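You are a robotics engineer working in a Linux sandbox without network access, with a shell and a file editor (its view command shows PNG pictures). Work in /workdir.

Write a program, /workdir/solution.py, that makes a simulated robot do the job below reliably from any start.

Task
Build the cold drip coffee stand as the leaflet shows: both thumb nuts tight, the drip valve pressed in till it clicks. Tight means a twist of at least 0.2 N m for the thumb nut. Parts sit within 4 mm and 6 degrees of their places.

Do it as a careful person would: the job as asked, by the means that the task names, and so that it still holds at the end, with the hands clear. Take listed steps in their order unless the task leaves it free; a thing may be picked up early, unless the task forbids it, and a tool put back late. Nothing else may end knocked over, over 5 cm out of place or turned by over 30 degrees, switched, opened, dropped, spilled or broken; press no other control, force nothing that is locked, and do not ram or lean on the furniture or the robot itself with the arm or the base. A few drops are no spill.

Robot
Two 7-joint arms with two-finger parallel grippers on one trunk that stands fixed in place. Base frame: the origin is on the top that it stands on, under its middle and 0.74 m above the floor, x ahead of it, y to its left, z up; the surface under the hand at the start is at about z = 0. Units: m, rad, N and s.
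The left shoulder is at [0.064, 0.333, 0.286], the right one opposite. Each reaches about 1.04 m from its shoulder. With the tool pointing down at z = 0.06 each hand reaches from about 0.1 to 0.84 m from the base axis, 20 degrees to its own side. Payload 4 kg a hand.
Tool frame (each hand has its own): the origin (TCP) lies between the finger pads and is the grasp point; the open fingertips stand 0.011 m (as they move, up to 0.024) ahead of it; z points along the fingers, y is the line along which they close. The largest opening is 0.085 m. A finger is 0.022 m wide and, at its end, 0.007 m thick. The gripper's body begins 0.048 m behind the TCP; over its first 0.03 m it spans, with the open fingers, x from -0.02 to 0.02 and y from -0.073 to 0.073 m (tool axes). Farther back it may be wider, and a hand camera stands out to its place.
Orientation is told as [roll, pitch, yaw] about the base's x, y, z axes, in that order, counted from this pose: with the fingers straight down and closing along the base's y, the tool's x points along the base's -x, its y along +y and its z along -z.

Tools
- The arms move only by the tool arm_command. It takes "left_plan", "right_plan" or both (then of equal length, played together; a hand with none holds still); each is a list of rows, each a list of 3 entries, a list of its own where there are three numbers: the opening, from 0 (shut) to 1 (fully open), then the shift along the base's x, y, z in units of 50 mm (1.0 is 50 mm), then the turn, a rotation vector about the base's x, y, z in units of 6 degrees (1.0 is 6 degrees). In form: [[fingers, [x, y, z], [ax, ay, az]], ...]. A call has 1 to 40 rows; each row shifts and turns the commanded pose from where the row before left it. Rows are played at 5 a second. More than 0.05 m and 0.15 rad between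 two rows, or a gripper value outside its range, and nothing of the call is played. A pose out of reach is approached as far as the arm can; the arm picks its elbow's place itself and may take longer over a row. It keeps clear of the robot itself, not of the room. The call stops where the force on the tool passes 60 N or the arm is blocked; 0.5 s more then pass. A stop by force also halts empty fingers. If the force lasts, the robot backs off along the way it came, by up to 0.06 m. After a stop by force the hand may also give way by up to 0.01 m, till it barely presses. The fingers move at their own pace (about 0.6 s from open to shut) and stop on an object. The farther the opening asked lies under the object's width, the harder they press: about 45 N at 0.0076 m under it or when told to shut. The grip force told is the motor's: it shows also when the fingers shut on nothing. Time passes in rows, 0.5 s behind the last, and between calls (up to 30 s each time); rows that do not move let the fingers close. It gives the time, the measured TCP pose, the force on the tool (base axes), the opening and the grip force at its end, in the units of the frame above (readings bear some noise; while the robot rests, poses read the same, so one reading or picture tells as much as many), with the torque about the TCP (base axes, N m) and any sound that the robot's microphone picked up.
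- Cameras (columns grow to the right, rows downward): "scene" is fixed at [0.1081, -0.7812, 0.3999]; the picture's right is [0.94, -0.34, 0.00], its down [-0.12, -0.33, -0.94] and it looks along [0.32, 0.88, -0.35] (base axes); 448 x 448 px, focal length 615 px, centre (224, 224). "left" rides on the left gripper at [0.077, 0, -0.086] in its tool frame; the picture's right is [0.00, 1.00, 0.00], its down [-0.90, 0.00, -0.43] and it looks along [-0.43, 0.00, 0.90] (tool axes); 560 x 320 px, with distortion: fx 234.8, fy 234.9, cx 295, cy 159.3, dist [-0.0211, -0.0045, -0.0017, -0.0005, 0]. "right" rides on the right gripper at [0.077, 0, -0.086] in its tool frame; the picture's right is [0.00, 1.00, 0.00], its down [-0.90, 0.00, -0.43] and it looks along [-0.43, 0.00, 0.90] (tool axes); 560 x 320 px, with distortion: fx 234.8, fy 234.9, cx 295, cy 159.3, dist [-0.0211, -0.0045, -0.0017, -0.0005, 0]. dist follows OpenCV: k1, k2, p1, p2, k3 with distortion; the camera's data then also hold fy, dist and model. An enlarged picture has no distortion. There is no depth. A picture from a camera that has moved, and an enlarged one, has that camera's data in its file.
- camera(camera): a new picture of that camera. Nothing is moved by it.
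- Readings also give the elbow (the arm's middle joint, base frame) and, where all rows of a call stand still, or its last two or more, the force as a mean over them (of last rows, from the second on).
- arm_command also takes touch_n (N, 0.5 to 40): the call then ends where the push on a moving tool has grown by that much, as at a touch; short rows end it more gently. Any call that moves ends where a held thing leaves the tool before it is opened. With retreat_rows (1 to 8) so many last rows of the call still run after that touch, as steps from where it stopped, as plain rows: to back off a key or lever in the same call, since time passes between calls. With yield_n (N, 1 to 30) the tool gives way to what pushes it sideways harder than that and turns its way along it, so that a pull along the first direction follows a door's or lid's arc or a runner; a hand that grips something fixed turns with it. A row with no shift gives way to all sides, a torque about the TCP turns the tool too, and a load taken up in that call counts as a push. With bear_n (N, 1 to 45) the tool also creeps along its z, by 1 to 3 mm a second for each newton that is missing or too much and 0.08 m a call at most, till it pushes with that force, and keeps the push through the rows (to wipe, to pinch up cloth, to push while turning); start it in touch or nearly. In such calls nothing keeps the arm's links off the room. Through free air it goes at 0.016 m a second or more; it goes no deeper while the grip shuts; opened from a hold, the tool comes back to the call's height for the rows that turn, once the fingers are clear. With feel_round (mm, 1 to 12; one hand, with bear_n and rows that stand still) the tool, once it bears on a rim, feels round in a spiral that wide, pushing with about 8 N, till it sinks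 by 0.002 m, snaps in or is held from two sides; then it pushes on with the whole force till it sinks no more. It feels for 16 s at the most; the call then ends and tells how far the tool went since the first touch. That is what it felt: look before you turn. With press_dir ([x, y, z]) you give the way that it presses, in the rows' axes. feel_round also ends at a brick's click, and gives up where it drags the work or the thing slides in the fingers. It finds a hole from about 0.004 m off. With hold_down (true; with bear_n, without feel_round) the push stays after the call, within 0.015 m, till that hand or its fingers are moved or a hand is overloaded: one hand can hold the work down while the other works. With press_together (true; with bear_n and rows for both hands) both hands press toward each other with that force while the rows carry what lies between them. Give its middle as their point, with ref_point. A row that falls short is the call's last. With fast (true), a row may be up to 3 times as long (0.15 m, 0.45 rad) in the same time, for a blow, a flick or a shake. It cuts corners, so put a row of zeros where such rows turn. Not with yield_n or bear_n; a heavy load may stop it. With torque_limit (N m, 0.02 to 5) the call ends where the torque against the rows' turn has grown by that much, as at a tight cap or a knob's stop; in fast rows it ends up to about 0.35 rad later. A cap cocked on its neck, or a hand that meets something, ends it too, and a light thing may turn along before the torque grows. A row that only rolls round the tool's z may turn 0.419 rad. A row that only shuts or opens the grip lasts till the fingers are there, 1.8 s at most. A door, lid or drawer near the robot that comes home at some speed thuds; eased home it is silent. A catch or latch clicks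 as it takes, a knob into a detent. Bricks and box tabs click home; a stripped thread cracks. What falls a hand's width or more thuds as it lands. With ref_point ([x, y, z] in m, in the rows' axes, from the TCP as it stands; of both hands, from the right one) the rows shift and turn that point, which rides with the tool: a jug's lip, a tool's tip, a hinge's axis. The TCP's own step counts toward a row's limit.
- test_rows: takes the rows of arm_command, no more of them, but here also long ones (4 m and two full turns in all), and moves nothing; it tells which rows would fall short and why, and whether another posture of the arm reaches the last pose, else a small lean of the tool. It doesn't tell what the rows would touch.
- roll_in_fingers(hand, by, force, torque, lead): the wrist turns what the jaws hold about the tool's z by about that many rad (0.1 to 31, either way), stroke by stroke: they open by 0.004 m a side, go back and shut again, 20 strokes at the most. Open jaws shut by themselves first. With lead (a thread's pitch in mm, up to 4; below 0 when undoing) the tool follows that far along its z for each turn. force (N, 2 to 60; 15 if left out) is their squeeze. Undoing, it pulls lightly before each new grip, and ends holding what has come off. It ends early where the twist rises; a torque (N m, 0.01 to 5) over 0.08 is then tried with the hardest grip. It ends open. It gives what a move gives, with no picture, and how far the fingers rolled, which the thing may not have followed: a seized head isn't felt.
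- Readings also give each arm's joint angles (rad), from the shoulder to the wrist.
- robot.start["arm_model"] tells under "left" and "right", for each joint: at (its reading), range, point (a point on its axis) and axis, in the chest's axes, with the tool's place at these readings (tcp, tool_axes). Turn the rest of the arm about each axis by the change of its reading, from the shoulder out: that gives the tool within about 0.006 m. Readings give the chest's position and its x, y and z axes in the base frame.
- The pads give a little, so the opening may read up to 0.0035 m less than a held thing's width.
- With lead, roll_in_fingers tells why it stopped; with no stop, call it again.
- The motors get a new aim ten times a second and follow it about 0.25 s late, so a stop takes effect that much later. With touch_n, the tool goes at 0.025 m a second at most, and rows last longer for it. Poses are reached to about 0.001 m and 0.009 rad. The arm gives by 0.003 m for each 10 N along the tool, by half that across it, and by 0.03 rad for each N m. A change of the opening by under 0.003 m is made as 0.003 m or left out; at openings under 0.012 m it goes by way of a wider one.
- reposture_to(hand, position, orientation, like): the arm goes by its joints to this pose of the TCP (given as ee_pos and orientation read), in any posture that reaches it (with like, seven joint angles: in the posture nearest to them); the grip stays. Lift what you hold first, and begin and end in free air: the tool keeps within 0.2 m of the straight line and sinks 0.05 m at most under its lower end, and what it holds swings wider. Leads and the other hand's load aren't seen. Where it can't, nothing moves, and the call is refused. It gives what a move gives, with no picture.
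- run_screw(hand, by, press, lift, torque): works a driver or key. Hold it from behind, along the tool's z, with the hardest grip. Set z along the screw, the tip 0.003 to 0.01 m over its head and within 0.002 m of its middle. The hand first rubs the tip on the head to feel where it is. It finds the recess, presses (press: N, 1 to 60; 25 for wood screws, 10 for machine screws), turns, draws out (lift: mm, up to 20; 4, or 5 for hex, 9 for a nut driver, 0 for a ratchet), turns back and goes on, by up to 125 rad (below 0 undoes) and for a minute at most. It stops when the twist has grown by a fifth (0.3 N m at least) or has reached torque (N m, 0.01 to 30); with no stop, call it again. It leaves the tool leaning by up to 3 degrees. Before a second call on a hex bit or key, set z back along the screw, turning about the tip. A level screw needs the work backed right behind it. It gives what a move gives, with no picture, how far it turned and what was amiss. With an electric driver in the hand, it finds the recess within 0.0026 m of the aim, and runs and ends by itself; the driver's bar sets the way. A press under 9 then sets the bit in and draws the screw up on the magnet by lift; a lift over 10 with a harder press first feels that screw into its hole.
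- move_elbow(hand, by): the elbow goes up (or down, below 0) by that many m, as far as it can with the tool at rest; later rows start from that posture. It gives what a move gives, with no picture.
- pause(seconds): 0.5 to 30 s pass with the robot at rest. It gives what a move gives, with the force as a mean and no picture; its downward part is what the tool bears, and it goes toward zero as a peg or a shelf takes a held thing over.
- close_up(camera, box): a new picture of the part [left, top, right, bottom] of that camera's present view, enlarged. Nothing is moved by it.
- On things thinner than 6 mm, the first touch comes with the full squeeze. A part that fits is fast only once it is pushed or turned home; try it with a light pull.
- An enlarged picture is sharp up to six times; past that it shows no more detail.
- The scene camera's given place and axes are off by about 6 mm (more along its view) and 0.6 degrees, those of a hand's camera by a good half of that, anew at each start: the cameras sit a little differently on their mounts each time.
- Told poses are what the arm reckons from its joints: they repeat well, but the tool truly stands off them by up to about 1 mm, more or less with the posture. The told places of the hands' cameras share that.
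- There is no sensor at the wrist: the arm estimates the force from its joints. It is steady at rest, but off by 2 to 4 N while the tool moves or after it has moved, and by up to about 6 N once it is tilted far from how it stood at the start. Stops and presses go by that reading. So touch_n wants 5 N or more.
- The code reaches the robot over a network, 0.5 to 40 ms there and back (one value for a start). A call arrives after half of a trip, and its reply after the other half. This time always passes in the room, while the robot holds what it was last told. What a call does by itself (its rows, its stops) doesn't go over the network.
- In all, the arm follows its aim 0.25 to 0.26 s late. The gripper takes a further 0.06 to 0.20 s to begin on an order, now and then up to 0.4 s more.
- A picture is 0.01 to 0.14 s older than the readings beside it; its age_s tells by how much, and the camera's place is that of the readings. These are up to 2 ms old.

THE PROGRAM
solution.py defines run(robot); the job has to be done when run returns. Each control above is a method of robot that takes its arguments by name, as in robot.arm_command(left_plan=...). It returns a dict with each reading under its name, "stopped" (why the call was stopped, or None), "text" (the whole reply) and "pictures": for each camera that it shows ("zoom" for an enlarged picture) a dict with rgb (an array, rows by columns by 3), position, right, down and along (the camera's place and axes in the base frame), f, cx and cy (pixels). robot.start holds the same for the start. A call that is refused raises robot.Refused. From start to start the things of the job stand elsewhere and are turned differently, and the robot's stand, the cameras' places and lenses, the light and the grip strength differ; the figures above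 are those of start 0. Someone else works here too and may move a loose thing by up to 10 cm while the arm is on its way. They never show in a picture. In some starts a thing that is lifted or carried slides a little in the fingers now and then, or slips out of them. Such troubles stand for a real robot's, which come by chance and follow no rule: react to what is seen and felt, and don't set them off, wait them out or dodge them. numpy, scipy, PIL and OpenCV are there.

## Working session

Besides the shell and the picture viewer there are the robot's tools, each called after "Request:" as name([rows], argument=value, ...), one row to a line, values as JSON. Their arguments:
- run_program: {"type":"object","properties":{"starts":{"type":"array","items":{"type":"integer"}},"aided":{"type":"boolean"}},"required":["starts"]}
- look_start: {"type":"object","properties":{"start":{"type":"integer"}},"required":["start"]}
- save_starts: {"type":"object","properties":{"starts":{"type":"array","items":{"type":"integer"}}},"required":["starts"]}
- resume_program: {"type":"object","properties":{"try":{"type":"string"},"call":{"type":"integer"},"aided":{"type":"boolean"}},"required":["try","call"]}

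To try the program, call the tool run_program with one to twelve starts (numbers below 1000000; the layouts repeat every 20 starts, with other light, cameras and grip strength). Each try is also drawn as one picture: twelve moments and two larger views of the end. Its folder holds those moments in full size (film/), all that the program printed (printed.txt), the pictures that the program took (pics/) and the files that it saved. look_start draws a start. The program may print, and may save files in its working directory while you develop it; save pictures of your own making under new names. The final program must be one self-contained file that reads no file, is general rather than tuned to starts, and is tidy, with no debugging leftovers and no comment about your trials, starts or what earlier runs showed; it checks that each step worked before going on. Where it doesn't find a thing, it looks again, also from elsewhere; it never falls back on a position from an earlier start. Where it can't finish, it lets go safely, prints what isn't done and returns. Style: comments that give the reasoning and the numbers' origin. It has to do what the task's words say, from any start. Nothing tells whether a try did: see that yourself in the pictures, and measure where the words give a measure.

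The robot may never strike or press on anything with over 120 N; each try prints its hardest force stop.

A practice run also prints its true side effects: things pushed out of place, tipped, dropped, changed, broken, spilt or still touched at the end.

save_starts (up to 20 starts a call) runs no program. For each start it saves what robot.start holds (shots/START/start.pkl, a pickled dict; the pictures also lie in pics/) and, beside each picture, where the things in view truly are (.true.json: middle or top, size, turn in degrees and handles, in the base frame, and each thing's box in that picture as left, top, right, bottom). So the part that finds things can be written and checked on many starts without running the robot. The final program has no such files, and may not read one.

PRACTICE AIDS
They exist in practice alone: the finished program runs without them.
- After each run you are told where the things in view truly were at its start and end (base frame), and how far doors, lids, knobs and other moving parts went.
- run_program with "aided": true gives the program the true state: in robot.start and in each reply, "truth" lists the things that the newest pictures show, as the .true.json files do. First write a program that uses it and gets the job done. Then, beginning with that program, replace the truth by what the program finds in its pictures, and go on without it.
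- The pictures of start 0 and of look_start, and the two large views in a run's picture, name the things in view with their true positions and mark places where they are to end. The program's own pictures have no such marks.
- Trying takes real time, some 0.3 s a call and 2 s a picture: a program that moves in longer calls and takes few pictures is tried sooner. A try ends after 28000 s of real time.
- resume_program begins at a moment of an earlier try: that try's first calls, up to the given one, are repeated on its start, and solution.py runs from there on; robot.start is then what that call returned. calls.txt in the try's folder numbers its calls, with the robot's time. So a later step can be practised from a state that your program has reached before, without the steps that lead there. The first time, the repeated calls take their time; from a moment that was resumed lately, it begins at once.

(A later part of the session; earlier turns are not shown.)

```bash
cd /workdir && ls && wc -l src/*.py && cat src/a_geometry.py src/b_parts.py
```

```text
__pycache__
bak
build.sh
dv.py
lib0.py
meas.py
mont.py
pics
runs
shots
solution.py
src
start0
tmp
  278 src/a_geometry.py
  142 src/b_parts.py
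  392 src/c_vision.py
  187 src/d_motion.py
   69 src/dev.py
   34 src/dev_collect.py
   91 src/e_plan.py
  367 src/f_task.py
 1560 total
import contextlib
import functools
import itertools

import cv2
import numpy as np
from scipy import ndimage
from scipy.spatial.transform import Rotation

MM = 1e-3
DEG = np.pi / 180
UP = np.array([0.0, 0.0, 1.0])
HANDS = ("left", "right")


class Trouble(Exception):
    """A step did not work; the text says what was seen or felt."""


# ----------------------------------------------------------------------------
# Frames (4 x 4 matrices) and solids
# ----------------------------------------------------------------------------

def frame(pos=(0, 0, 0), rot=np.eye(3)):
    T = np.eye(4)
    T[:3, :3], T[:3, 3] = rot, pos
    return T


def rot_y(a):
    c, s = np.cos(a), np.sin(a)
    return np.array([[c, 0, s], [0, 1, 0], [-s, 0, c]])


def rot_z(a):
    c, s = np.cos(a), np.sin(a)
    return np.array([[c, -s, 0], [s, c, 0], [0, 0, 1]])


def rot_of(vector):
    return Rotation.from_rotvec(vector).as_matrix()


def turn_between(A, B):
    """Rotation vector, in base axes, that takes the axes of A to those of B."""
    return Rotation.from_matrix(B[:3, :3] @ A[:3, :3].T).as_rotvec()


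def inverse(T):
    return frame(-T[:3, :3].T @ T[:3, 3], T[:3, :3].T)


def apply(T, points):
    return np.asarray(points) @ T[:3, :3].T + T[:3, 3]


def shifted(T, by):
    return frame(T[:3, 3] + by, T[:3, :3])


def standing(x, y, z=0.0, yaw=0.0):
    return frame((x, y, z), rot_z(yaw))


def yaw_of(T):
    return np.arctan2(T[1, 0], T[0, 0])


def lean_of(T):
    return np.arccos(np.clip(T[2, 2], -1, 1))


def with_height(xy, z):
    return np.concatenate([xy, np.full((*xy.shape[:-1], 1), z)], axis=-1)


def unit(v):
    return v / np.maximum(np.linalg.norm(v, axis=-1, keepdims=True), 1e-12)


class Solid:
    """A box, or with a radius a cylinder, round the z axis; it may be bored along that axis."""

    def __init__(self, pose, half, radius=0.0, bore=0.0):
        self.pose, self.half, self.radius, self.bore = pose, np.array(half, float), radius, bore
        reach = np.abs(pose[:3, :3]) @ (self.half + [radius, radius, 0])
        self.low, self.high = pose[:3, 3] - reach, pose[:3, 3] + reach
        self.size = np.sqrt(self.half @ self.half + radius ** 2)

    def moved(self, T):
        return Solid(T @ self.pose, self.half, self.radius, self.bore)

    def filled(self):
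        return Solid(self.pose, self.half, self.radius)

    def distance(self, points):
        p = (points - self.pose[:3, 3]) @ self.pose[:3, :3]
        d = np.abs(p) - self.half
        side = (np.hypot(np.maximum(d[..., 0], 0), np.maximum(d[..., 1], 0))
                + np.minimum(np.maximum(d[..., 0], d[..., 1]), 0) - self.radius)
        if self.bore:
            side = np.maximum(side, self.bore - np.hypot(p[..., 0], p[..., 1]))
        return (np.hypot(np.maximum(side, 0), np.maximum(d[..., 2], 0))
                + np.minimum(np.maximum(side, d[..., 2]), 0))

    def hides(self, eye, points, grow=0.0):
        """Which of the points lie behind this solid, made larger by `grow`, as seen from the eye."""
        o = (eye - self.pose[:3, 3]) @ self.pose[:3, :3]
        d = (points - eye) @ self.pose[:3, :3] + 1e-12

        def within(r):
            a, b = (d[:, :2] ** 2).sum(1), d[:, :2] @ o[:2]
            root = np.sqrt(np.maximum(b * b - a * (o[:2] @ o[:2] - r * r), 0))
            return (-b - root) / a, (-b + root) / a

        half = self.half + self.radius * np.array([1, 1, 0]) + grow
        ends = np.sort([(-half - o) / d, (half - o) / d], axis=0)
        enters, leaves = np.maximum(ends[0].max(1), 0), np.minimum(ends[1].min(1), 1)
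        if self.radius:
            first, last = within(self.radius + grow)
            enters, leaves = np.maximum(enters, first), np.minimum(leaves, last)
        hidden = leaves > enters
        if self.bore > max(grow, 0):
            first, last = within(self.bore - grow)
            hidden &= (first > enters) | (last < leaves)
        return hidden

    def skin(self, step=7 * MM):
        """Points on the surface, closer together than a rod is thick."""
        def span(h):
            return np.linspace(-h, h, int(2 * h / step) + 2)

        hx, hy, hz = self.half
        if self.radius:
            a = np.linspace(0, 2 * np.pi, int(2 * np.pi * self.radius / step) + 5)
            ring = self.radius * np.c_[np.cos(a), np.sin(a)]
            points = [(*p, z) for p in ring for z in span(hz)]
            points += [(*(k * p), z) for p in ring[::2] for k in (0.3, 0.65) for z in (-hz, hz)]
        else:
            grid = np.array(list(itertools.product(span(hx), span(hy), span(hz))))
            points = grid[np.isclose(np.abs(grid), self.half).any(1)]
        return apply(self.pose, points)


def box(x0, x1, y0, y1, z0, z1, bore=0):
    """Box between these bounds, in mm."""
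    low, high = np.array([x0, y0, z0]) * MM, np.array([x1, y1, z1]) * MM
    return Solid(frame((low + high) / 2), np.abs(high - low) / 2, bore=bore * MM)


def cylinder(r, z0, z1, x=0, y=0, bore=0):
    """Cylinder along z, in mm."""
    middle = np.array([x, y, (z0 + z1) / 2]) * MM
    return Solid(frame(middle), (0, 0, abs(z1 - z0) / 2 * MM), r * MM, bore * MM)


def bar(a, b, half_x=0, half_y=0, radius=0):
    """Bar from a to b, in mm; half_x lies as near the x axis as it can."""
    a, b = np.array(a) * MM, np.array(b) * MM
    z = unit(b - a)
    y = unit(np.cross(z, [1, 1e-6, 0]))
    pose = frame((a + b) / 2, np.c_[np.cross(y, z), y, z])
    return Solid(pose, (half_x * MM, half_y * MM, np.linalg.norm(b - a) / 2), radius * MM)


TABLE = box(20, 740, -720, 760, -30, 0)      # as far as things may stand on it


def gap_between(points, solids, most=0.03):
    """Least distance from the points to the solids; more than `most` is of no interest."""
    low, high = points.min(0) - most, points.max(0) + most
    for solid in solids:
        if (solid.low < high).all() and (solid.high > low).all():
            near = points[((points > solid.low - most) & (points < solid.high + most)).all(1)]
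            if len(near):
                most = min(most, solid.distance(near).min())
            if most <= 0:
                break
    return most


# ----------------------------------------------------------------------------
# The hand and the arm
# ----------------------------------------------------------------------------

FULL_OPEN = 0.085
FINGERS_DOWN = np.diag([-1.0, 1.0, -1.0])       # tool axes at orientation 0, 0, 0


def tool_pose(pos, heading, tilt=0.0):
    """The camera looks toward `heading`; a tilt swings the fingers that way too."""
    return frame(pos, rot_z(heading) @ rot_y(-tilt) @ FINGERS_DOWN)


def fingertip(width):
    """How far the tips stand ahead of the TCP. They swing on links of 57 mm."""
    return min(0.024, np.sqrt(0.05715 ** 2 - (width / 2 - 0.0049) ** 2) - 0.032)


def finger_solids(width):
    w, tip = width / 2 / MM, fingertip(width) / MM
    solids = []
    for s in (1, -1):
        solids += [box(-11, 11, s * w, s * (w + 7.5), tip - 38, tip),
                   box(-9, 9, s * (w + 7), s * (w + 13), tip - 42, tip - 7)]
    return solids


def hand_solids(width):
    """The hand behind its fingers, in the tool frame, as measured in side views of it."""
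    w, tip = width / 2 / MM, fingertip(width) / MM
    solids = [box(-20, 20, -22, 22, -62, -48), box(-20, 20, -42, 42, -98, -62),
              cylinder(38, -215, -98),
              bar((76, 0, -89), (87, 0, -113), 13, 13),        # camera
              bar((38, 0, -122), (73, 0, -108), 5, 6),         # its stalk
              box(37, 77, -46, 46, -168, -135),                # sensor head on the wrist
              box(-53, -30, -15, 15, -124, -83)]               # plug housing
    for s in (1, -1):
        knuckle, heel = (0, s * (w + 8), tip - 43), (0, s * (w + 25), tip - 48)
        top = (0, s * (56 + 0.2 * w), -66 - 0.55 * w)
        solids += [bar((0, s * 13, -68), knuckle, 19, 6), bar(knuckle, heel, 14, 7),
                   bar(heel, top, 14, 8), bar(top, (0, s * 30, -80), 14, 8)]
    return solids


class Chain:
    """An arm as a ball shoulder, an elbow and a ball wrist (true to about 1 cm).

    Angles are counted about +z, +y, +z, +y, +z, +y, +z of the arm stretched upward.
    """

    def __init__(self, start, hand):
        model = start["arm_model"][hand]
        T, points, signs = np.eye(4), [], []
        for i, (point, axis, at) in enumerate(zip(model["point"], model["axis"], model["at"])):
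            point, axis = apply(T, point), T[:3, :3] @ axis
            points.append(point)
            signs.append(np.sign(axis[1 if i % 2 else 2]))
            back = rot_of(-at * unit(axis))
            T = frame(point - back @ point, back) @ T
        heights = [points[1][2], points[3][2], points[5][2], apply(T, model["tcp"])[2]]
        self.upper, self.fore, self.hand = np.diff(heights)
        self.shoulder = np.array([*points[0][:2], heights[0]]) + start["chest position"]
        self.signs = np.array(signs)
        self.low, self.high = np.array(model["range"]).T

    def forward(self, a):
        """Tool pose and elbow for these angles."""
        R = rot_z(a[0]) @ rot_y(a[1]) @ rot_z(a[2])
        elbow = self.shoulder + self.upper * R[:, 2]
        R = R @ rot_y(a[3])
        wrist = elbow + self.fore * R[:, 2]
        R = R @ rot_z(a[4]) @ rot_y(a[5]) @ rot_z(a[6] + np.pi)
        return frame(wrist + self.hand * R[:, 2], R), elbow

    def angles(self, T):
        """Angles with the elbow up; a wrist out of reach is drawn in or pushed out level."""
        d = T[:3, 3] - self.hand * T[:3, 2] - self.shoulder
        span = np.clip(np.linalg.norm(d), 0.2, 0.73)
        out = np.sqrt(max(span ** 2 - d[2] ** 2, 1e-4))
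        u, f = self.upper, self.fore
        bend = np.arccos((span ** 2 - u * u - f * f) / (2 * u * f))
        lean = np.arctan2(out, d[2]) - np.arctan2(f * np.sin(bend), u + f * np.cos(bend))
        swing = np.arctan2(d[1], d[0])
        M = (rot_z(swing) @ rot_y(lean + bend)).T @ T[:3, :3] @ rot_z(np.pi)
        return np.array([swing, lean, 0, bend, np.arctan2(M[1, 2], M[0, 2]),
                         np.arccos(np.clip(M[2, 2], -1, 1)), np.arctan2(M[2, 1], -M[2, 0])])

    def limits(self):
        """The joints' ranges, kept off the stretched elbow and the flipped wrist."""
        low, high = self.low.copy(), self.high.copy()
        low[[0, 3, 4, 5]] = -2.5, 0.35, -2.2, 0.15
        high[[0, 4]] = 2.5, 2.2
        return low, high

    def slack(self, a):
        low, high = self.limits()
        return min((a - low).min(), (high - a).min())


# ----------------------------------------------------------------------------
# The kit. Sizes are in mm, measured in enlarged pictures; z = 0 is a part's underside.
# ----------------------------------------------------------------------------

def ring(r, z, x=0):
    """An edge: rows of point and direction."""
    a = np.linspace(0, 2 * np.pi, int(np.clip(3 * r, 16, 64)), endpoint=False)
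    c, s, o = np.cos(a), np.sin(a), np.zeros_like(a)
    return np.c_[(x + r * c) * MM, r * s * MM, o + z * MM, -s, c, o]


def line(a, b, step=3.0):
    a, b = np.array(a, float), np.array(b, float)
    count = int(np.clip(np.linalg.norm(b - a) / step, 3, 40))
    points = np.linspace(a, b, 2 * count + 1)[1::2] * MM
    return np.c_[points, np.tile(unit(b - a), (count, 1))]


def rectangle(x, y, z, corner=3):
    """Four edges, without the rounded corners."""
    return ([line((corner - x, s * y, z), (x - corner, s * y, z)) for s in (1, -1)]
            + [line((s * x, corner - y, z), (s * x, y - corner, z)) for s in (1, -1)])


def outline(*profile):
    """The walls through these pairs of radius and height."""
    return [(*a, *b, 0) for a, b in zip(profile, profile[1:])]


# Colours against the table's, as ranges of log ratios: lightness, redness, yellowness.
BEIGE = (-0.6, 0.4), (-0.04, 0.04), (-0.05, 0.08)
WOOD = (-1.4, 0.0), (0.12, 0.32), (-0.14, 0.17)
BRASS = (-1.0, 0.5), (-0.22, -0.02), (0.22, 0.8)
ORANGE = (-1.2, -0.3), (-0.03, 0.28), (0.26, 0.75)
BLUE = (-1.0, 0.0), (-0.28, -0.06), (-0.5, -0.16)
BLACK = (-3.0, -0.6), (-0.05, 0.09), (-0.28, 0.06)
WHITE = (-0.15, 0.7), (-0.01, 0.06), (-0.2, -0.09)
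STEEL = (-0.5, 0.6), (-0.01, 0.07), (-0.25, -0.1)
GLASS = (-0.45, -0.08), (-0.09, -0.035), (-0.08, 0.02)


class Kind:
    """A shape: solids to keep clear of, and sharp edges and round walls to find in pictures.

    A wall is (radius, z, radius, z, x of its axis); what shows of it is its outline.
    `slices` are the heights at which its cross-section is sought by its colour, and
    `rest` is how high it stands over the table as the kit is laid out.
    """

    def __init__(self, name, solids, edges, walls, colour, slices, rest=0, is_round=True, clear=False):
        self.name, self.solids, self.edges, self.walls = name, solids, edges, walls
        self.colour, self.slices, self.rest = colour, np.array(slices) * MM, rest * MM
        self.round, self.clear = is_round, clear
        self.height = max(s.high[2] for s in solids)
        self.skin = np.vstack([s.skin() for s in solids])
        self.radius = np.hypot(*self.skin[:, :2].T).max()

    def contour(self, eye):
        """All edges as they would show from this eye (in the shape's own frame)."""
        edges = list(self.edges)
        for r0, z0, r1, z1, x in self.walls:
            east, north, height = eye / MM - [x, 0, 0]
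            r = r0 + (r1 - r0) * (height - z0) / (z1 - z0)
            if abs(r) < 0.8 * np.hypot(east, north):
                for side in (1, -1):
                    a = np.arctan2(north, east) + side * np.arccos(r / np.hypot(east, north))
                    c, s = np.cos(a), np.sin(a)
                    edges.append(line((x + r0 * c, r0 * s, z0), (x + r1 * c, r1 * s, z1)))
        return edges


RODS, ROD_TOP = (70, -70), 264
PLATE_TOP, RECESS_FLOOR = 22, 16

BASE = Kind("base",
            [box(-95, 95, -55, 55, 0, PLATE_TOP - 0.6)]
            + [cylinder(3.9, PLATE_TOP, ROD_TOP - 1.5, x) for x in RODS]
            + [cylinder(2.9, ROD_TOP - 1.5, ROD_TOP, x) for x in RODS],
            [*rectangle(94.8, 55, PLATE_TOP - 0.6), ring(31.05, PLATE_TOP)]
            + [ring(r, ROD_TOP - z, x) for x in RODS for r, z in ((2.9, 0), (4, 1.5), (3.9, 17))],
            [(r, z0, r, z1, x) for x in RODS for r, z0, z1 in ((3.85, PLATE_TOP, 246), (4, 247, 262))],
            WOOD, [17], is_round=False)


def sleeve(name, length):
    return Kind(name, [cylinder(9.5, 0, length)], [ring(9.5, 0), ring(9.5, length)],
                [(9.5, 0, 9.5, length, 0)], BLACK, [10, length / 2, length - 3], rest=10)


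def beaker(name, height, colour):
    return Kind(name,
                [cylinder(19.5, 0, 13.5), cylinder(27.5, 13.5, 17), cylinder(27.5, 17, height, bore=24)],
                [ring(19.5, 0), ring(27.5, 13.5), ring(27.5, height), ring(24, height)],
                [(19.5, 0, 19.5, 13.5, 0), (27.5, 13.5, 27.5, height, 0)], colour, [20, height - 5])


def lid(name, hole, colour):
    return Kind(name, [cylinder(21, 0, 7), cylinder(27.5, 7, 15, bore=hole)],
                [ring(27.5, 7), ring(27.5, 15), ring(hole + 3, 15)], [(27.5, 7, 27.5, 15, 0)],
                colour, [13])


LONG, SHORT = sleeve("long sleeve", 120), sleeve("short sleeve", 85)
CUP, TANK = beaker("grounds cup", 68, ORANGE), beaker("water tank", 101, BLUE)
CUP_LID, TANK_LID = lid("cup lid", 8, BLACK), lid("tank lid", 5, WHITE)
SHELF = Kind("shelf", [box(-88, 88, -28, 28, 0, 10, bore=21)],
             [*rectangle(88, 28, 10), *rectangle(88, 28, 0), ring(21.5, 10)]
             + [ring(5.5, 10, x) for x in RODS], [], WOOD, [9], rest=12, is_round=False)
JUG = Kind("jug",
           [cylinder(29, 0, 60), cylinder(25.5, 60, 70), cylinder(22.5, 70, 86), cylinder(24, 86, 92, bore=21)],
           [ring(28, 1.3), ring(25.8, 4.4), ring(24, 92), ring(21.3, 92)],
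           outline((28.8, 2), (28.8, 60), (22.1, 77.7), (24, 92))
           + outline((25.9, 5), (25.9, 60), (18.8, 78.2), (21.3, 92)), GLASS, [10, 50], clear=True)
FILTER = Kind("filter", [cylinder(23, 0, 2), cylinder(2, 2, 33), cylinder(6, 33, 45)],
              [ring(23, 1), ring(6, 33), ring(6, 44.5)], [(2, 2, 2, 33, 0), (6, 33, 6, 44.5, 0)],
              STEEL, [1])
NUT = Kind("thumb nut", [cylinder(9, 0, 4), cylinder(13.5, 4, 14, bore=4)],
           [ring(13.5, 4), ring(13.5, 14), ring(4.5, 14)], [(13.5, 4, 13.5, 14, 0)], BRASS, [11])
VALVE = Kind("drip valve", [cylinder(4, 0, 108), cylinder(11, 108, 122)],
             [ring(11, 108), ring(11, 121.5)], [(4, 10, 4, 108, 0), (11, 108, 11, 121.5, 0)],
             BRASS, [45, 80, 115], rest=5)
# The leaflet is an A3 board that leans back (toward +y) against a stay.
LEAFLET = Kind("leaflet", [bar((0, 3, 0), (0, 143, 262), 210, 3), box(-210, 210, 0, 193, 0, 2)],
               [line((-210, 0, 2), (210, 0, 2))]
               + [line((x, 0, 2), (x, 140, 264)) for x in (210, -210)], [], WHITE, [1], is_round=False)


class Thing:
    def __init__(self, kind, pose):
        self.kind, self.pose = kind, pose

    def solids(self):
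        return [s.moved(self.pose) for s in self.kind.solids]

    def skin(self):
        return apply(self.pose, self.kind.skin)


def solids_of(things):
    return [s for thing in things for s in thing.solids()]
```

```bash
cd /workdir && cat src/c_vision.py
```

```text
# ----------------------------------------------------------------------------
# Pictures, and fitting known shapes to their edges
# ----------------------------------------------------------------------------

def motion(twist, pivot):
    """The motion that turns by twist[3:] about the pivot and shifts by twist[:3]."""
    R = rot_of(twist[3:])
    return frame(pivot - R @ pivot + twist[:3], R)


def solve(residuals, share, spread, rounds=4, start=None):
    """Least squares that gives outliers little say, for unknowns expected within `spread` of 0.

    `share` tells how much each residual counts. Returns the unknowns and their standard errors.
    """
    p, unit_steps = np.zeros(len(spread)) if start is None else start / spread, np.eye(len(spread))
    for _ in range(rounds):
        r = residuals(p * spread)
        J = np.column_stack([(residuals((p + 1e-3 * e) * spread) - r) / 1e-3 for e in unit_steps])
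        weight = share / (1 + (r / max(1.0, 1.5 * np.median(np.abs(r)))) ** 2)
        inverse_normal = np.linalg.inv(J.T @ (J * weight[:, None]) + unit_steps)
        p = p - inverse_normal @ (J.T @ (weight * r) + p)
    return p * spread, np.sqrt(np.diag(inverse_normal)) * spread


def sample(image, uv):
    """The image's values between its pixels."""
    flat = uv.reshape(-1, 2).astype(np.float32)
    rows = np.resize(flat, (-(-len(flat) // 1024), 1024, 2))
    out = cv2.remap(image, rows, None, cv2.INTER_LINEAR, borderMode=cv2.BORDER_REPLICATE)
    return out.reshape(-1, *image.shape[2:])[:len(flat)].reshape(*uv.shape[:-1], *image.shape[2:])


class View:
    """One undistorted picture, with the camera's pose and what of the robot stands in its way."""

    DIRECTIONS = 12

    def __init__(self, picture, pose, robot_solids):
        self.rgb = picture["rgb"].astype(np.float32)
        self.f, self.centre = picture["f"], np.array([picture["cx"], picture["cy"]])
        self.size = np.array(self.rgb.shape[1::-1])
        self.pose, self.robot = pose, robot_solids
        self.smooth = cv2.GaussianBlur(self.rgb, (0, 0), 1.0)
        self.slopes = [cv2.Sobel(self.smooth, -1, *axis, scale=1 / 8) for axis in ((1, 0), (0, 1))]
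        # Contrast counts against the brightness around, but not against black, which is all grain.
        self.light = cv2.GaussianBlur(self.rgb.mean(2), (0, 0), 3.0) + 30

    def project(self, points, pose=None):
        pose = self.pose if pose is None else pose
        p = (points - pose[:3, 3]) @ pose[:3, :3]
        return p[..., :2] / np.maximum(p[..., 2:], 1e-3) * self.f + self.centre

    def scale(self, points):
        """Pixels per metre at these points."""
        return self.f / np.maximum((points - self.pose[:3, 3]) @ self.pose[:3, 2], 0.02)

    def shows(self, points, screens=(), own=()):
        """Which points are in the picture, and not behind the hand, other things or their own."""
        uv = self.project(points)
        seen = ((uv > 4) & (uv < self.size - 5)).all(1)
        eye, middle = self.pose[:3, 3], points.mean(0)
        ray, spread = middle - eye, np.linalg.norm(points - middle, axis=1).max() + 5 * MM
        for solids, grow in ((own, -0.3 * MM), (self.robot, 3 * MM), (screens, 1 * MM)):
            for solid in solids:
                part = np.clip((solid.pose[:3, 3] - eye) @ ray / (ray @ ray), 0, 1)
                aside = np.linalg.norm(eye + part * ray - solid.pose[:3, 3])
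                if aside < spread + solid.size and seen.any():
                    seen[seen] = ~solid.hides(eye, points[seen], grow)
        return seen

    def floor(self):
        """Where the rays of every fourth pixel meet the table's plane."""
        uv = np.mgrid[2:self.size[1]:4, 2:self.size[0]:4][::-1].transpose(1, 2, 0)
        rays = with_height((uv - self.centre) / self.f, 1.0) @ self.pose[:3, :3].T
        return self.pose[:3, 3] + rays * (self.pose[2, 3] / np.maximum(-rays[..., 2:], 0.1))

    def free_of(self, solids, grow):
        """1 for the pixels that show none of these solids, else 0."""
        free = np.ones(self.floor.shape[:2], np.float32)
        for solid in solids:
            free.flat[solid.hides(self.pose[:3, 3], self.floor.reshape(-1, 3), grow)] = 0
        return (cv2.resize(free, tuple(self.size)) > 0.7).astype(np.float32)

    def colours(self):
        """Per pixel: lightness, redness and yellowness against the table's, and 1 if not the robot."""
        free = self.free_of(self.robot, 5 * MM)
        logs = np.log(self.smooth + 8)
        table = (free[2::4, 2::4] > 0) & (TABLE.distance(self.floor) < 1 * MM)
        logs -= np.median(logs[2::4, 2::4][table] if table.sum() > 50 else logs[free > 0], axis=0)
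        r, g, b = logs.transpose(2, 0, 1)
        return [(r + g + b) / 3, r - 1.5 * g + 0.5 * b, g - b], free

    def likeness(self, colour):
        """Per pixel, how well (0 to 1) it has this colour."""
        off = [np.maximum(np.maximum(low - value, value - high), 0) / soft
               for value, (low, high), soft in zip(self.colours[0], colour, (0.15, 0.02, 0.03))]
        return np.exp(-sum(o * o for o in off))

    def contour(self, things, screens=()):
        """Points on the things' visible edges, the edges' normals in the picture, and their numbers."""
        edges = []
        for thing in things:
            for rows in thing.kind.contour(apply(inverse(thing.pose), self.pose[:3, 3])):
                edges.append(np.c_[apply(thing.pose, rows[:, :3]), rows[:, 3:] @ thing.pose[:3, :3].T,
                                   np.full(len(rows), len(edges))])
        edges = np.vstack(edges)
        edges = edges[self.shows(edges[:, :3], screens, solids_of(t for t in things if not t.kind.clear))]
        points = edges[:, :3]
        along = (self.project(points + 1e-4 * edges[:, 3:6]) - self.project(points)) / 1e-4
        # An edge that runs along the line of sight has no direction in the picture.
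        good = np.linalg.norm(along, axis=1) > 0.15 * self.scale(points)
        return points[good], unit(along[good])[:, ::-1] * [1, -1], edges[good, 6].astype(int)

    @staticmethod
    def contrast(east, south, normal):
        """Colour slope across an edge, less a part of that along it."""
        c, s = normal[..., :1], normal[..., 1:]
        return (np.linalg.norm(east * c + south * s, axis=-1)
                - 0.6 * np.linalg.norm(south * c - east * s, axis=-1))

    def edge_maps(self):
        """For each direction of the normal, how clear (0 to 255) an edge each pixel is."""
        angles = np.arange(self.DIRECTIONS) * np.pi / self.DIRECTIONS
        xx, yy, xy = ((self.slopes[i] * self.slopes[k]).sum(2) for i, k in ((0, 0), (1, 1), (0, 1)))
        across = [np.sqrt(np.abs(c * c * xx + s * s * yy + 2 * c * s * xy)) / self.light
                  for c, s in zip(np.cos(angles).tolist(), np.sin(angles).tolist())]
        along = np.roll(across, self.DIRECTIONS // 2, axis=0)
        return (255 * clearness(across - 0.6 * along)).astype(np.uint8)

    def edge_scores(self, points, normals, spread):
        """For rows of points, the summed clearness of the best edges within `spread` pixels."""
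        uv = np.clip(np.round(self.project(points)), 0, self.size - 1).astype(int)
        n = int(round(spread))
        low, high = np.maximum(uv.min((0, 1)) - n, 0), uv.max((0, 1)) + n + 1
        disc = cv2.getStructuringElement(cv2.MORPH_ELLIPSE, (2 * n + 1, 2 * n + 1))
        maps = np.array([cv2.dilate(m[low[1]:high[1], low[0]:high[0]], disc) for m in self.edge_maps])
        direction = np.round(np.arctan2(normals[:, 1], normals[:, 0]) * len(maps) / np.pi).astype(int)
        return maps[direction % len(maps), uv[..., 1] - low[1], uv[..., 0] - low[0]].sum(1, dtype=int)

    def edges_near(self, points, normals, within):
        """For each point the best edge along its normal: where it is, and how clear (0 to 1)."""
        uv = self.project(points)
        reach = np.maximum(within * self.scale(points), 1.2)[:, None]
        steps = np.linspace(-1.6, 1.6, 25)
        at = uv[:, None] + (reach * steps)[..., None] * normals[:, None]
        slope = self.contrast(*(sample(s, at) for s in self.slopes), normals[:, None])
        slope /= sample(self.light, uv)[:, None]
        before, here, after = slope[:, :-2], slope[:, 1:-1], slope[:, 2:]
        worth = np.where((here >= before) & (here > after), here, 0) * np.exp(-0.5 * steps[1:-1] ** 2)
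        pick = np.arange(len(uv)), worth.argmax(1)
        bend = np.minimum(before[pick] - 2 * here[pick] + after[pick], -1e-9)
        exact = np.clip((before[pick] - after[pick]) / (2 * bend), -0.5, 0.5)
        offset = (steps[1:-1][pick[1]] + exact * (steps[1] - steps[0]))[:, None] * reach
        return uv + offset * normals, clearness(worth[pick])


def clearness(slope):
    """Grain makes slopes of up to 0.008 a pixel; a tenth of contrast makes 0.04."""
    slope = np.maximum(slope - 0.006, 0)
    return slope / (slope + 0.02)


class Match:
    """Edges of things, paired with the edges that a view shows near them when they are `moved`."""

    def __init__(self, view, things, screens, within, moved=np.eye(4)):
        self.view = view
        points, self.normals, edge = view.contour([Thing(t.kind, moved @ t.pose) for t in things], screens)
        self.points = apply(inverse(moved), points)
        self.found, self.clear = np.zeros((0, 2)), np.zeros(0)
        if len(points):
            self.found, self.clear = view.edges_near(points, self.normals, within)
        # An edge is good to 0.4 pixel, and a shape to 0.2 mm. Along one edge these errors
        # are much alike, so that it counts as six points at the most.
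        self.weight = self.clear / np.hypot(0.4, 0.2 * MM * view.scale(points))
        self.share = np.minimum(1, 6 / np.bincount(edge)[edge])

    def residuals(self, moved, camera=None):
        uv = self.view.project(apply(moved, self.points), camera)
        return ((uv - self.found) * self.normals).sum(1) * self.weight


def search(views, things, screens, twists, pivot, count):
    """The best few points of a grid of -1 to 1 times each twist."""
    contours = [(view, *view.contour(things, screens)) for view in views]
    contours = [(view, points[::len(points) // 150 + 1], normals[::len(points) // 150 + 1])
                for view, points, normals, _ in contours if len(points)]
    if not contours:
        return []
    points = np.vstack([c[1] for c in contours])
    travel = np.array([np.linalg.norm(apply(motion(t, pivot), points) - points, axis=1).mean()
                       for t in twists])
    step = max(1.0 * MM, (np.prod(2 * travel) / 3000) ** (1 / len(twists)))
    axes = [np.linspace(-1, 1, 2 * n + 1) if n else [0] for n in np.round(travel / step).astype(int)]
    grid = np.array(list(itertools.product(*axes)), float)
    motions = grid @ twists
    turns = Rotation.from_rotvec(motions[:, 3:]).as_matrix()
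    score = 0
    for view, points, normals in contours:
        moved = (points - pivot) @ turns.transpose(0, 2, 1) + pivot + motions[:, None, :3]
        score = score + view.edge_scores(moved, normals, 0.5 * step * view.scale(points).mean())
    score = score.reshape([len(a) for a in axes])
    peaks = np.flatnonzero(score == ndimage.maximum_filter(score, 3))
    return grid[peaks[np.argsort(-score.flat[peaks])][:count]]


class Fit:
    """A motion of things, how clearly the pictures bear it out (0 to 1), and on how many points."""

    def __init__(self, moved=np.eye(4), support=0.0, points=0, errors=None):
        self.moved, self.support, self.points, self.errors = moved, support, points, errors


def refine(views, things, screens, twists, pivot, p=None):
    """The motion near p times the twists that fits best; the twists are what may be expected."""
    twists = np.array(twists, float)
    p, errors = np.zeros(len(twists)) if p is None else p, None
    for within in (1.5, 1.0, 0.6, None):
        moved = motion(p @ twists, pivot)
        matches = [Match(view, things, screens, (within or 0.5) * MM, moved) for view in views]
        clear = np.concatenate([m.clear for m in matches])
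        if len(clear) < 10:
            return Fit()
        if within:
            p, errors = solve(lambda q: np.concatenate([m.residuals(motion(q @ twists, pivot)) for m in matches]),
                              np.concatenate([m.share for m in matches]), np.ones(len(twists)), 3, p)
    return Fit(moved, clear.mean(), len(clear), errors * np.linalg.norm(twists, axis=1))


def fit(views, things, screens, twists, pivot, count=3):
    """The motion, within the twists, that lays the things' edges best on those of the pictures."""
    twists = np.array(twists, float)
    fits = [refine(views, things, screens, twists, pivot, p)
            for p in search(views, things, screens, twists, pivot, count)]
    return max(fits, key=lambda f: f.support * np.sqrt(f.points), default=Fit())


def track(views, things, screens, usual, utmost, pivot):
    """As fit, for things that are off by the usual, unless the pictures speak for more."""
    near = refine(views, things, screens, usual, pivot)
    far = fit(views, things, screens, utmost, pivot)
    return far if far.support > near.support + 0.04 and far.points > 0.7 * near.points else near


def on_table(shift, turn=0.0):
    """The ways in which a standing thing can be off."""
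    twists = np.diag([shift, shift, 0, 0, 0, turn])
    return twists[twists.any(1)]


def camera_frame(picture):
    axes = np.column_stack([picture[key] for key in ("right", "down", "along")])
    return frame(picture["position"], Rotation.from_matrix(axes).as_matrix())


class Camera:
    """A hand's camera, with its mount as told and the error of that as calibrated."""

    WIDE = [95, 0, 495, 226]        # the part of the picture that the open fingers leave free

    def __init__(self, arm, picture):
        self.arm, self.picture = arm, picture
        self.mount = inverse(arm.pose) @ camera_frame(picture)
        self.error = np.eye(4)

    def foresee(self, T):
        """The view as it would be from this pose of the tool, for telling what would be hidden."""
        return View(self.picture, T @ self.mount @ self.error, self.arm.hand_screens(T))

    def box_round(self, points, margin):
        """The box, in the camera's own pixels, that holds these points with a margin in m."""
        p = apply(inverse(self.arm.pose @ self.mount @ self.error), points)
        depth = np.maximum(p[:, 2:], 0.03)
        f, size = self.picture["f"], np.array(self.picture["rgb"].shape[1::-1])
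        uv = p[:, :2] / depth * f + [self.picture["cx"], self.picture["cy"]]
        low = np.clip((uv - margin * f / depth).min(0), 0, size)
        high = np.clip((uv + margin * f / depth).max(0), 0, size)
        span = size * np.clip(((high - low) / size).max(), 1 / 6, 1)    # sharp up to six times
        low = np.clip((low + high - span) / 2, 0, size - span)
        return np.round(np.r_[low, low + span]).astype(int).tolist()

    def look(self, points=None, margin=8 * MM):
        """A new picture, enlarged to these points if there are any."""
        arm = self.arm
        part = self.WIDE if points is None else self.box_round(points, margin)
        picture = arm.robot.close_up(camera=arm.name, box=part)["pictures"]["zoom"]
        # The camera's axes are told more finely than the tool's orientation.
        tool = frame(arm.pose[:3, 3], camera_frame(picture)[:3, :3] @ self.mount[:3, :3].T)
        return View(picture, tool @ self.mount @ self.error, arm.screens())

    def calibrate(self, views, base, screens):
        """Finds the mount's error from views of the base all round, and the base with it."""
        middle, matches = base.pose[:3, 3], []
        for view in views:
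            slack = np.vstack([on_table(12 * MM, 3 * DEG), [0, 0, 8 * MM, 0, 0, 0]])
            found = fit([view], [base], screens, slack, middle)
            if found.support > 0.5:
                matches.append(Match(view, [base], screens, 0.8 * MM, found.moved))
        if len(matches) < 3:
            return False

        def unpack(p):
            return motion(p[:6], np.zeros(3)), motion(np.array([p[6], p[7], 0, 0, 0, p[8]]), middle)

        def residuals(p):
            error, moved = unpack(p)
            return np.concatenate([m.residuals(shifted(moved, own), m.view.pose @ error)
                                   for m, own in zip(matches, p[9:].reshape(-1, 3))])

        # The mount is off by about 3.5 mm and 0.35 degrees; each pose has a little error of its own.
        spread = np.r_[[3.5 * MM] * 3, [0.35 * DEG] * 3, 10 * MM, 10 * MM, 3 * DEG,
                       [0.15 * MM] * 3 * len(matches)]
        error, moved = unpack(solve(residuals, np.concatenate([m.share for m in matches]), spread, 8)[0])
        self.error, base.pose = self.error @ error, moved @ base.pose
        return True


# ----------------------------------------------------------------------------
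# Seeking things all over the table
# ----------------------------------------------------------------------------

CELL = 2.5 * MM
GROUND = np.mgrid[TABLE.low[0]:TABLE.high[0]:CELL, TABLE.low[1]:TABLE.high[1]:CELL].transpose(1, 2, 0)


def colour_maps(views, colour, heights, explained=()):
    """Over the table, at each height: summed likeness to the colour, and the summed weights."""
    maps = np.zeros((len(heights), *GROUND.shape[:2], 2), np.float32)
    for view in views:
        weight = view.colours[1] * view.free_of(explained, 2 * MM)
        layers = np.dstack([view.likeness(colour) * weight, weight])
        for total, z in zip(maps, heights):
            uv = view.project(with_height(GROUND, z)).astype(np.float32)
            total += cv2.remap(layers, uv, None, cv2.INTER_LINEAR)
    return maps


def table_top(views):
    """The table's extent: as far as rows and columns of cells have its colour."""
    like, weight = colour_maps(views, BEIGE, [0.0])[0].transpose(2, 0, 1)
    rows, columns = (np.flatnonzero(((like > 0.5 * weight) & (weight > 0.5)).mean(axis) > 0.1)
                     for axis in (1, 0))
    (x0, y0), (x1, y1) = GROUND[rows[0], columns[0]] / MM, GROUND[rows[-1], columns[-1]] / MM
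    return box(x0, x1, y0, y1, -30, 0)


def spots(views, kind, rest, table, taken, explained, count):
    """Poses at which the colours are most like the kind's cross-sections, and not like them around."""
    n = int((kind.radius + 0.02) / CELL)
    patch = np.mgrid[-n:n + 1, -n:n + 1].transpose(1, 2, 0) * CELL
    maps = colour_maps(views, kind.colour, rest + kind.slices, explained)
    yaws = np.arange(-135, -44, 4) if kind is LEAFLET else [0] if kind.round else np.arange(0, 180, 6)
    scores = []
    for yaw in np.array(yaws) * DEG:
        score = 0
        for z, layers in zip(kind.slices, maps):
            points = with_height(patch, z) @ rot_z(yaw)
            depth = np.min([s.filled().distance(points) for s in kind.solids
                            if s.low[2] < z < s.high[2]], axis=0)
            for mask, sign in ((depth < -0.5 * MM, 1), ((depth > 3 * MM) & (depth < 14 * MM), -1)):
                mean = cv2.filter2D(layers, -1, (mask / mask.sum()).astype(np.float32))
                score = score + sign * mean[..., 0] / (mean[..., 1] + 0.2)
        scores.append(score / len(maps))
    best, score = np.argmax(scores, axis=0), np.max(scores, axis=0)
    score[table.distance(with_height(GROUND, -0.015)) > 0] = 0
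    for solid in taken:
        score[solid.filled().distance(with_height(GROUND, rest + kind.slices[0])) < 3 * MM] = 0
    peaks = np.argwhere((score == ndimage.maximum_filter(score, 9)) & (score > 0.1))
    peaks = sorted(map(tuple, peaks), key=lambda k: -score[k])[:count]
    return [(standing(*GROUND[k], rest, yaws[best[k]] * DEG), score[k]) for k in peaks]


def detect(views, kind, known, table, fixed):
    """The likeliest place of one more thing of this kind, and how sure that is (0 to 1)."""
    screens = solids_of(known)
    alike = (WHITE, STEEL) if kind.colour in (WHITE, STEEL) else (kind.colour,)
    explained = solids_of(t for t in known if t.kind.colour in alike)
    slack = on_table(0.03 if kind is LEAFLET else 0.012, 0 if kind.round else 5 * DEG)
    best = None, 0.0
    for pose, colour in spots(views, kind, kind.rest, table, screens + fixed, explained, 6):
        found = fit(views, [Thing(kind, pose)], screens, slack, pose[:3, 3], 2)
        # One whole view of a small part has some 80 points on its edges.
        sure = found.support * np.sqrt(colour * min(1.0, found.points / 150))
        if sure > best[1]:
            best = Thing(kind, found.moved @ pose), sure
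    return best
```

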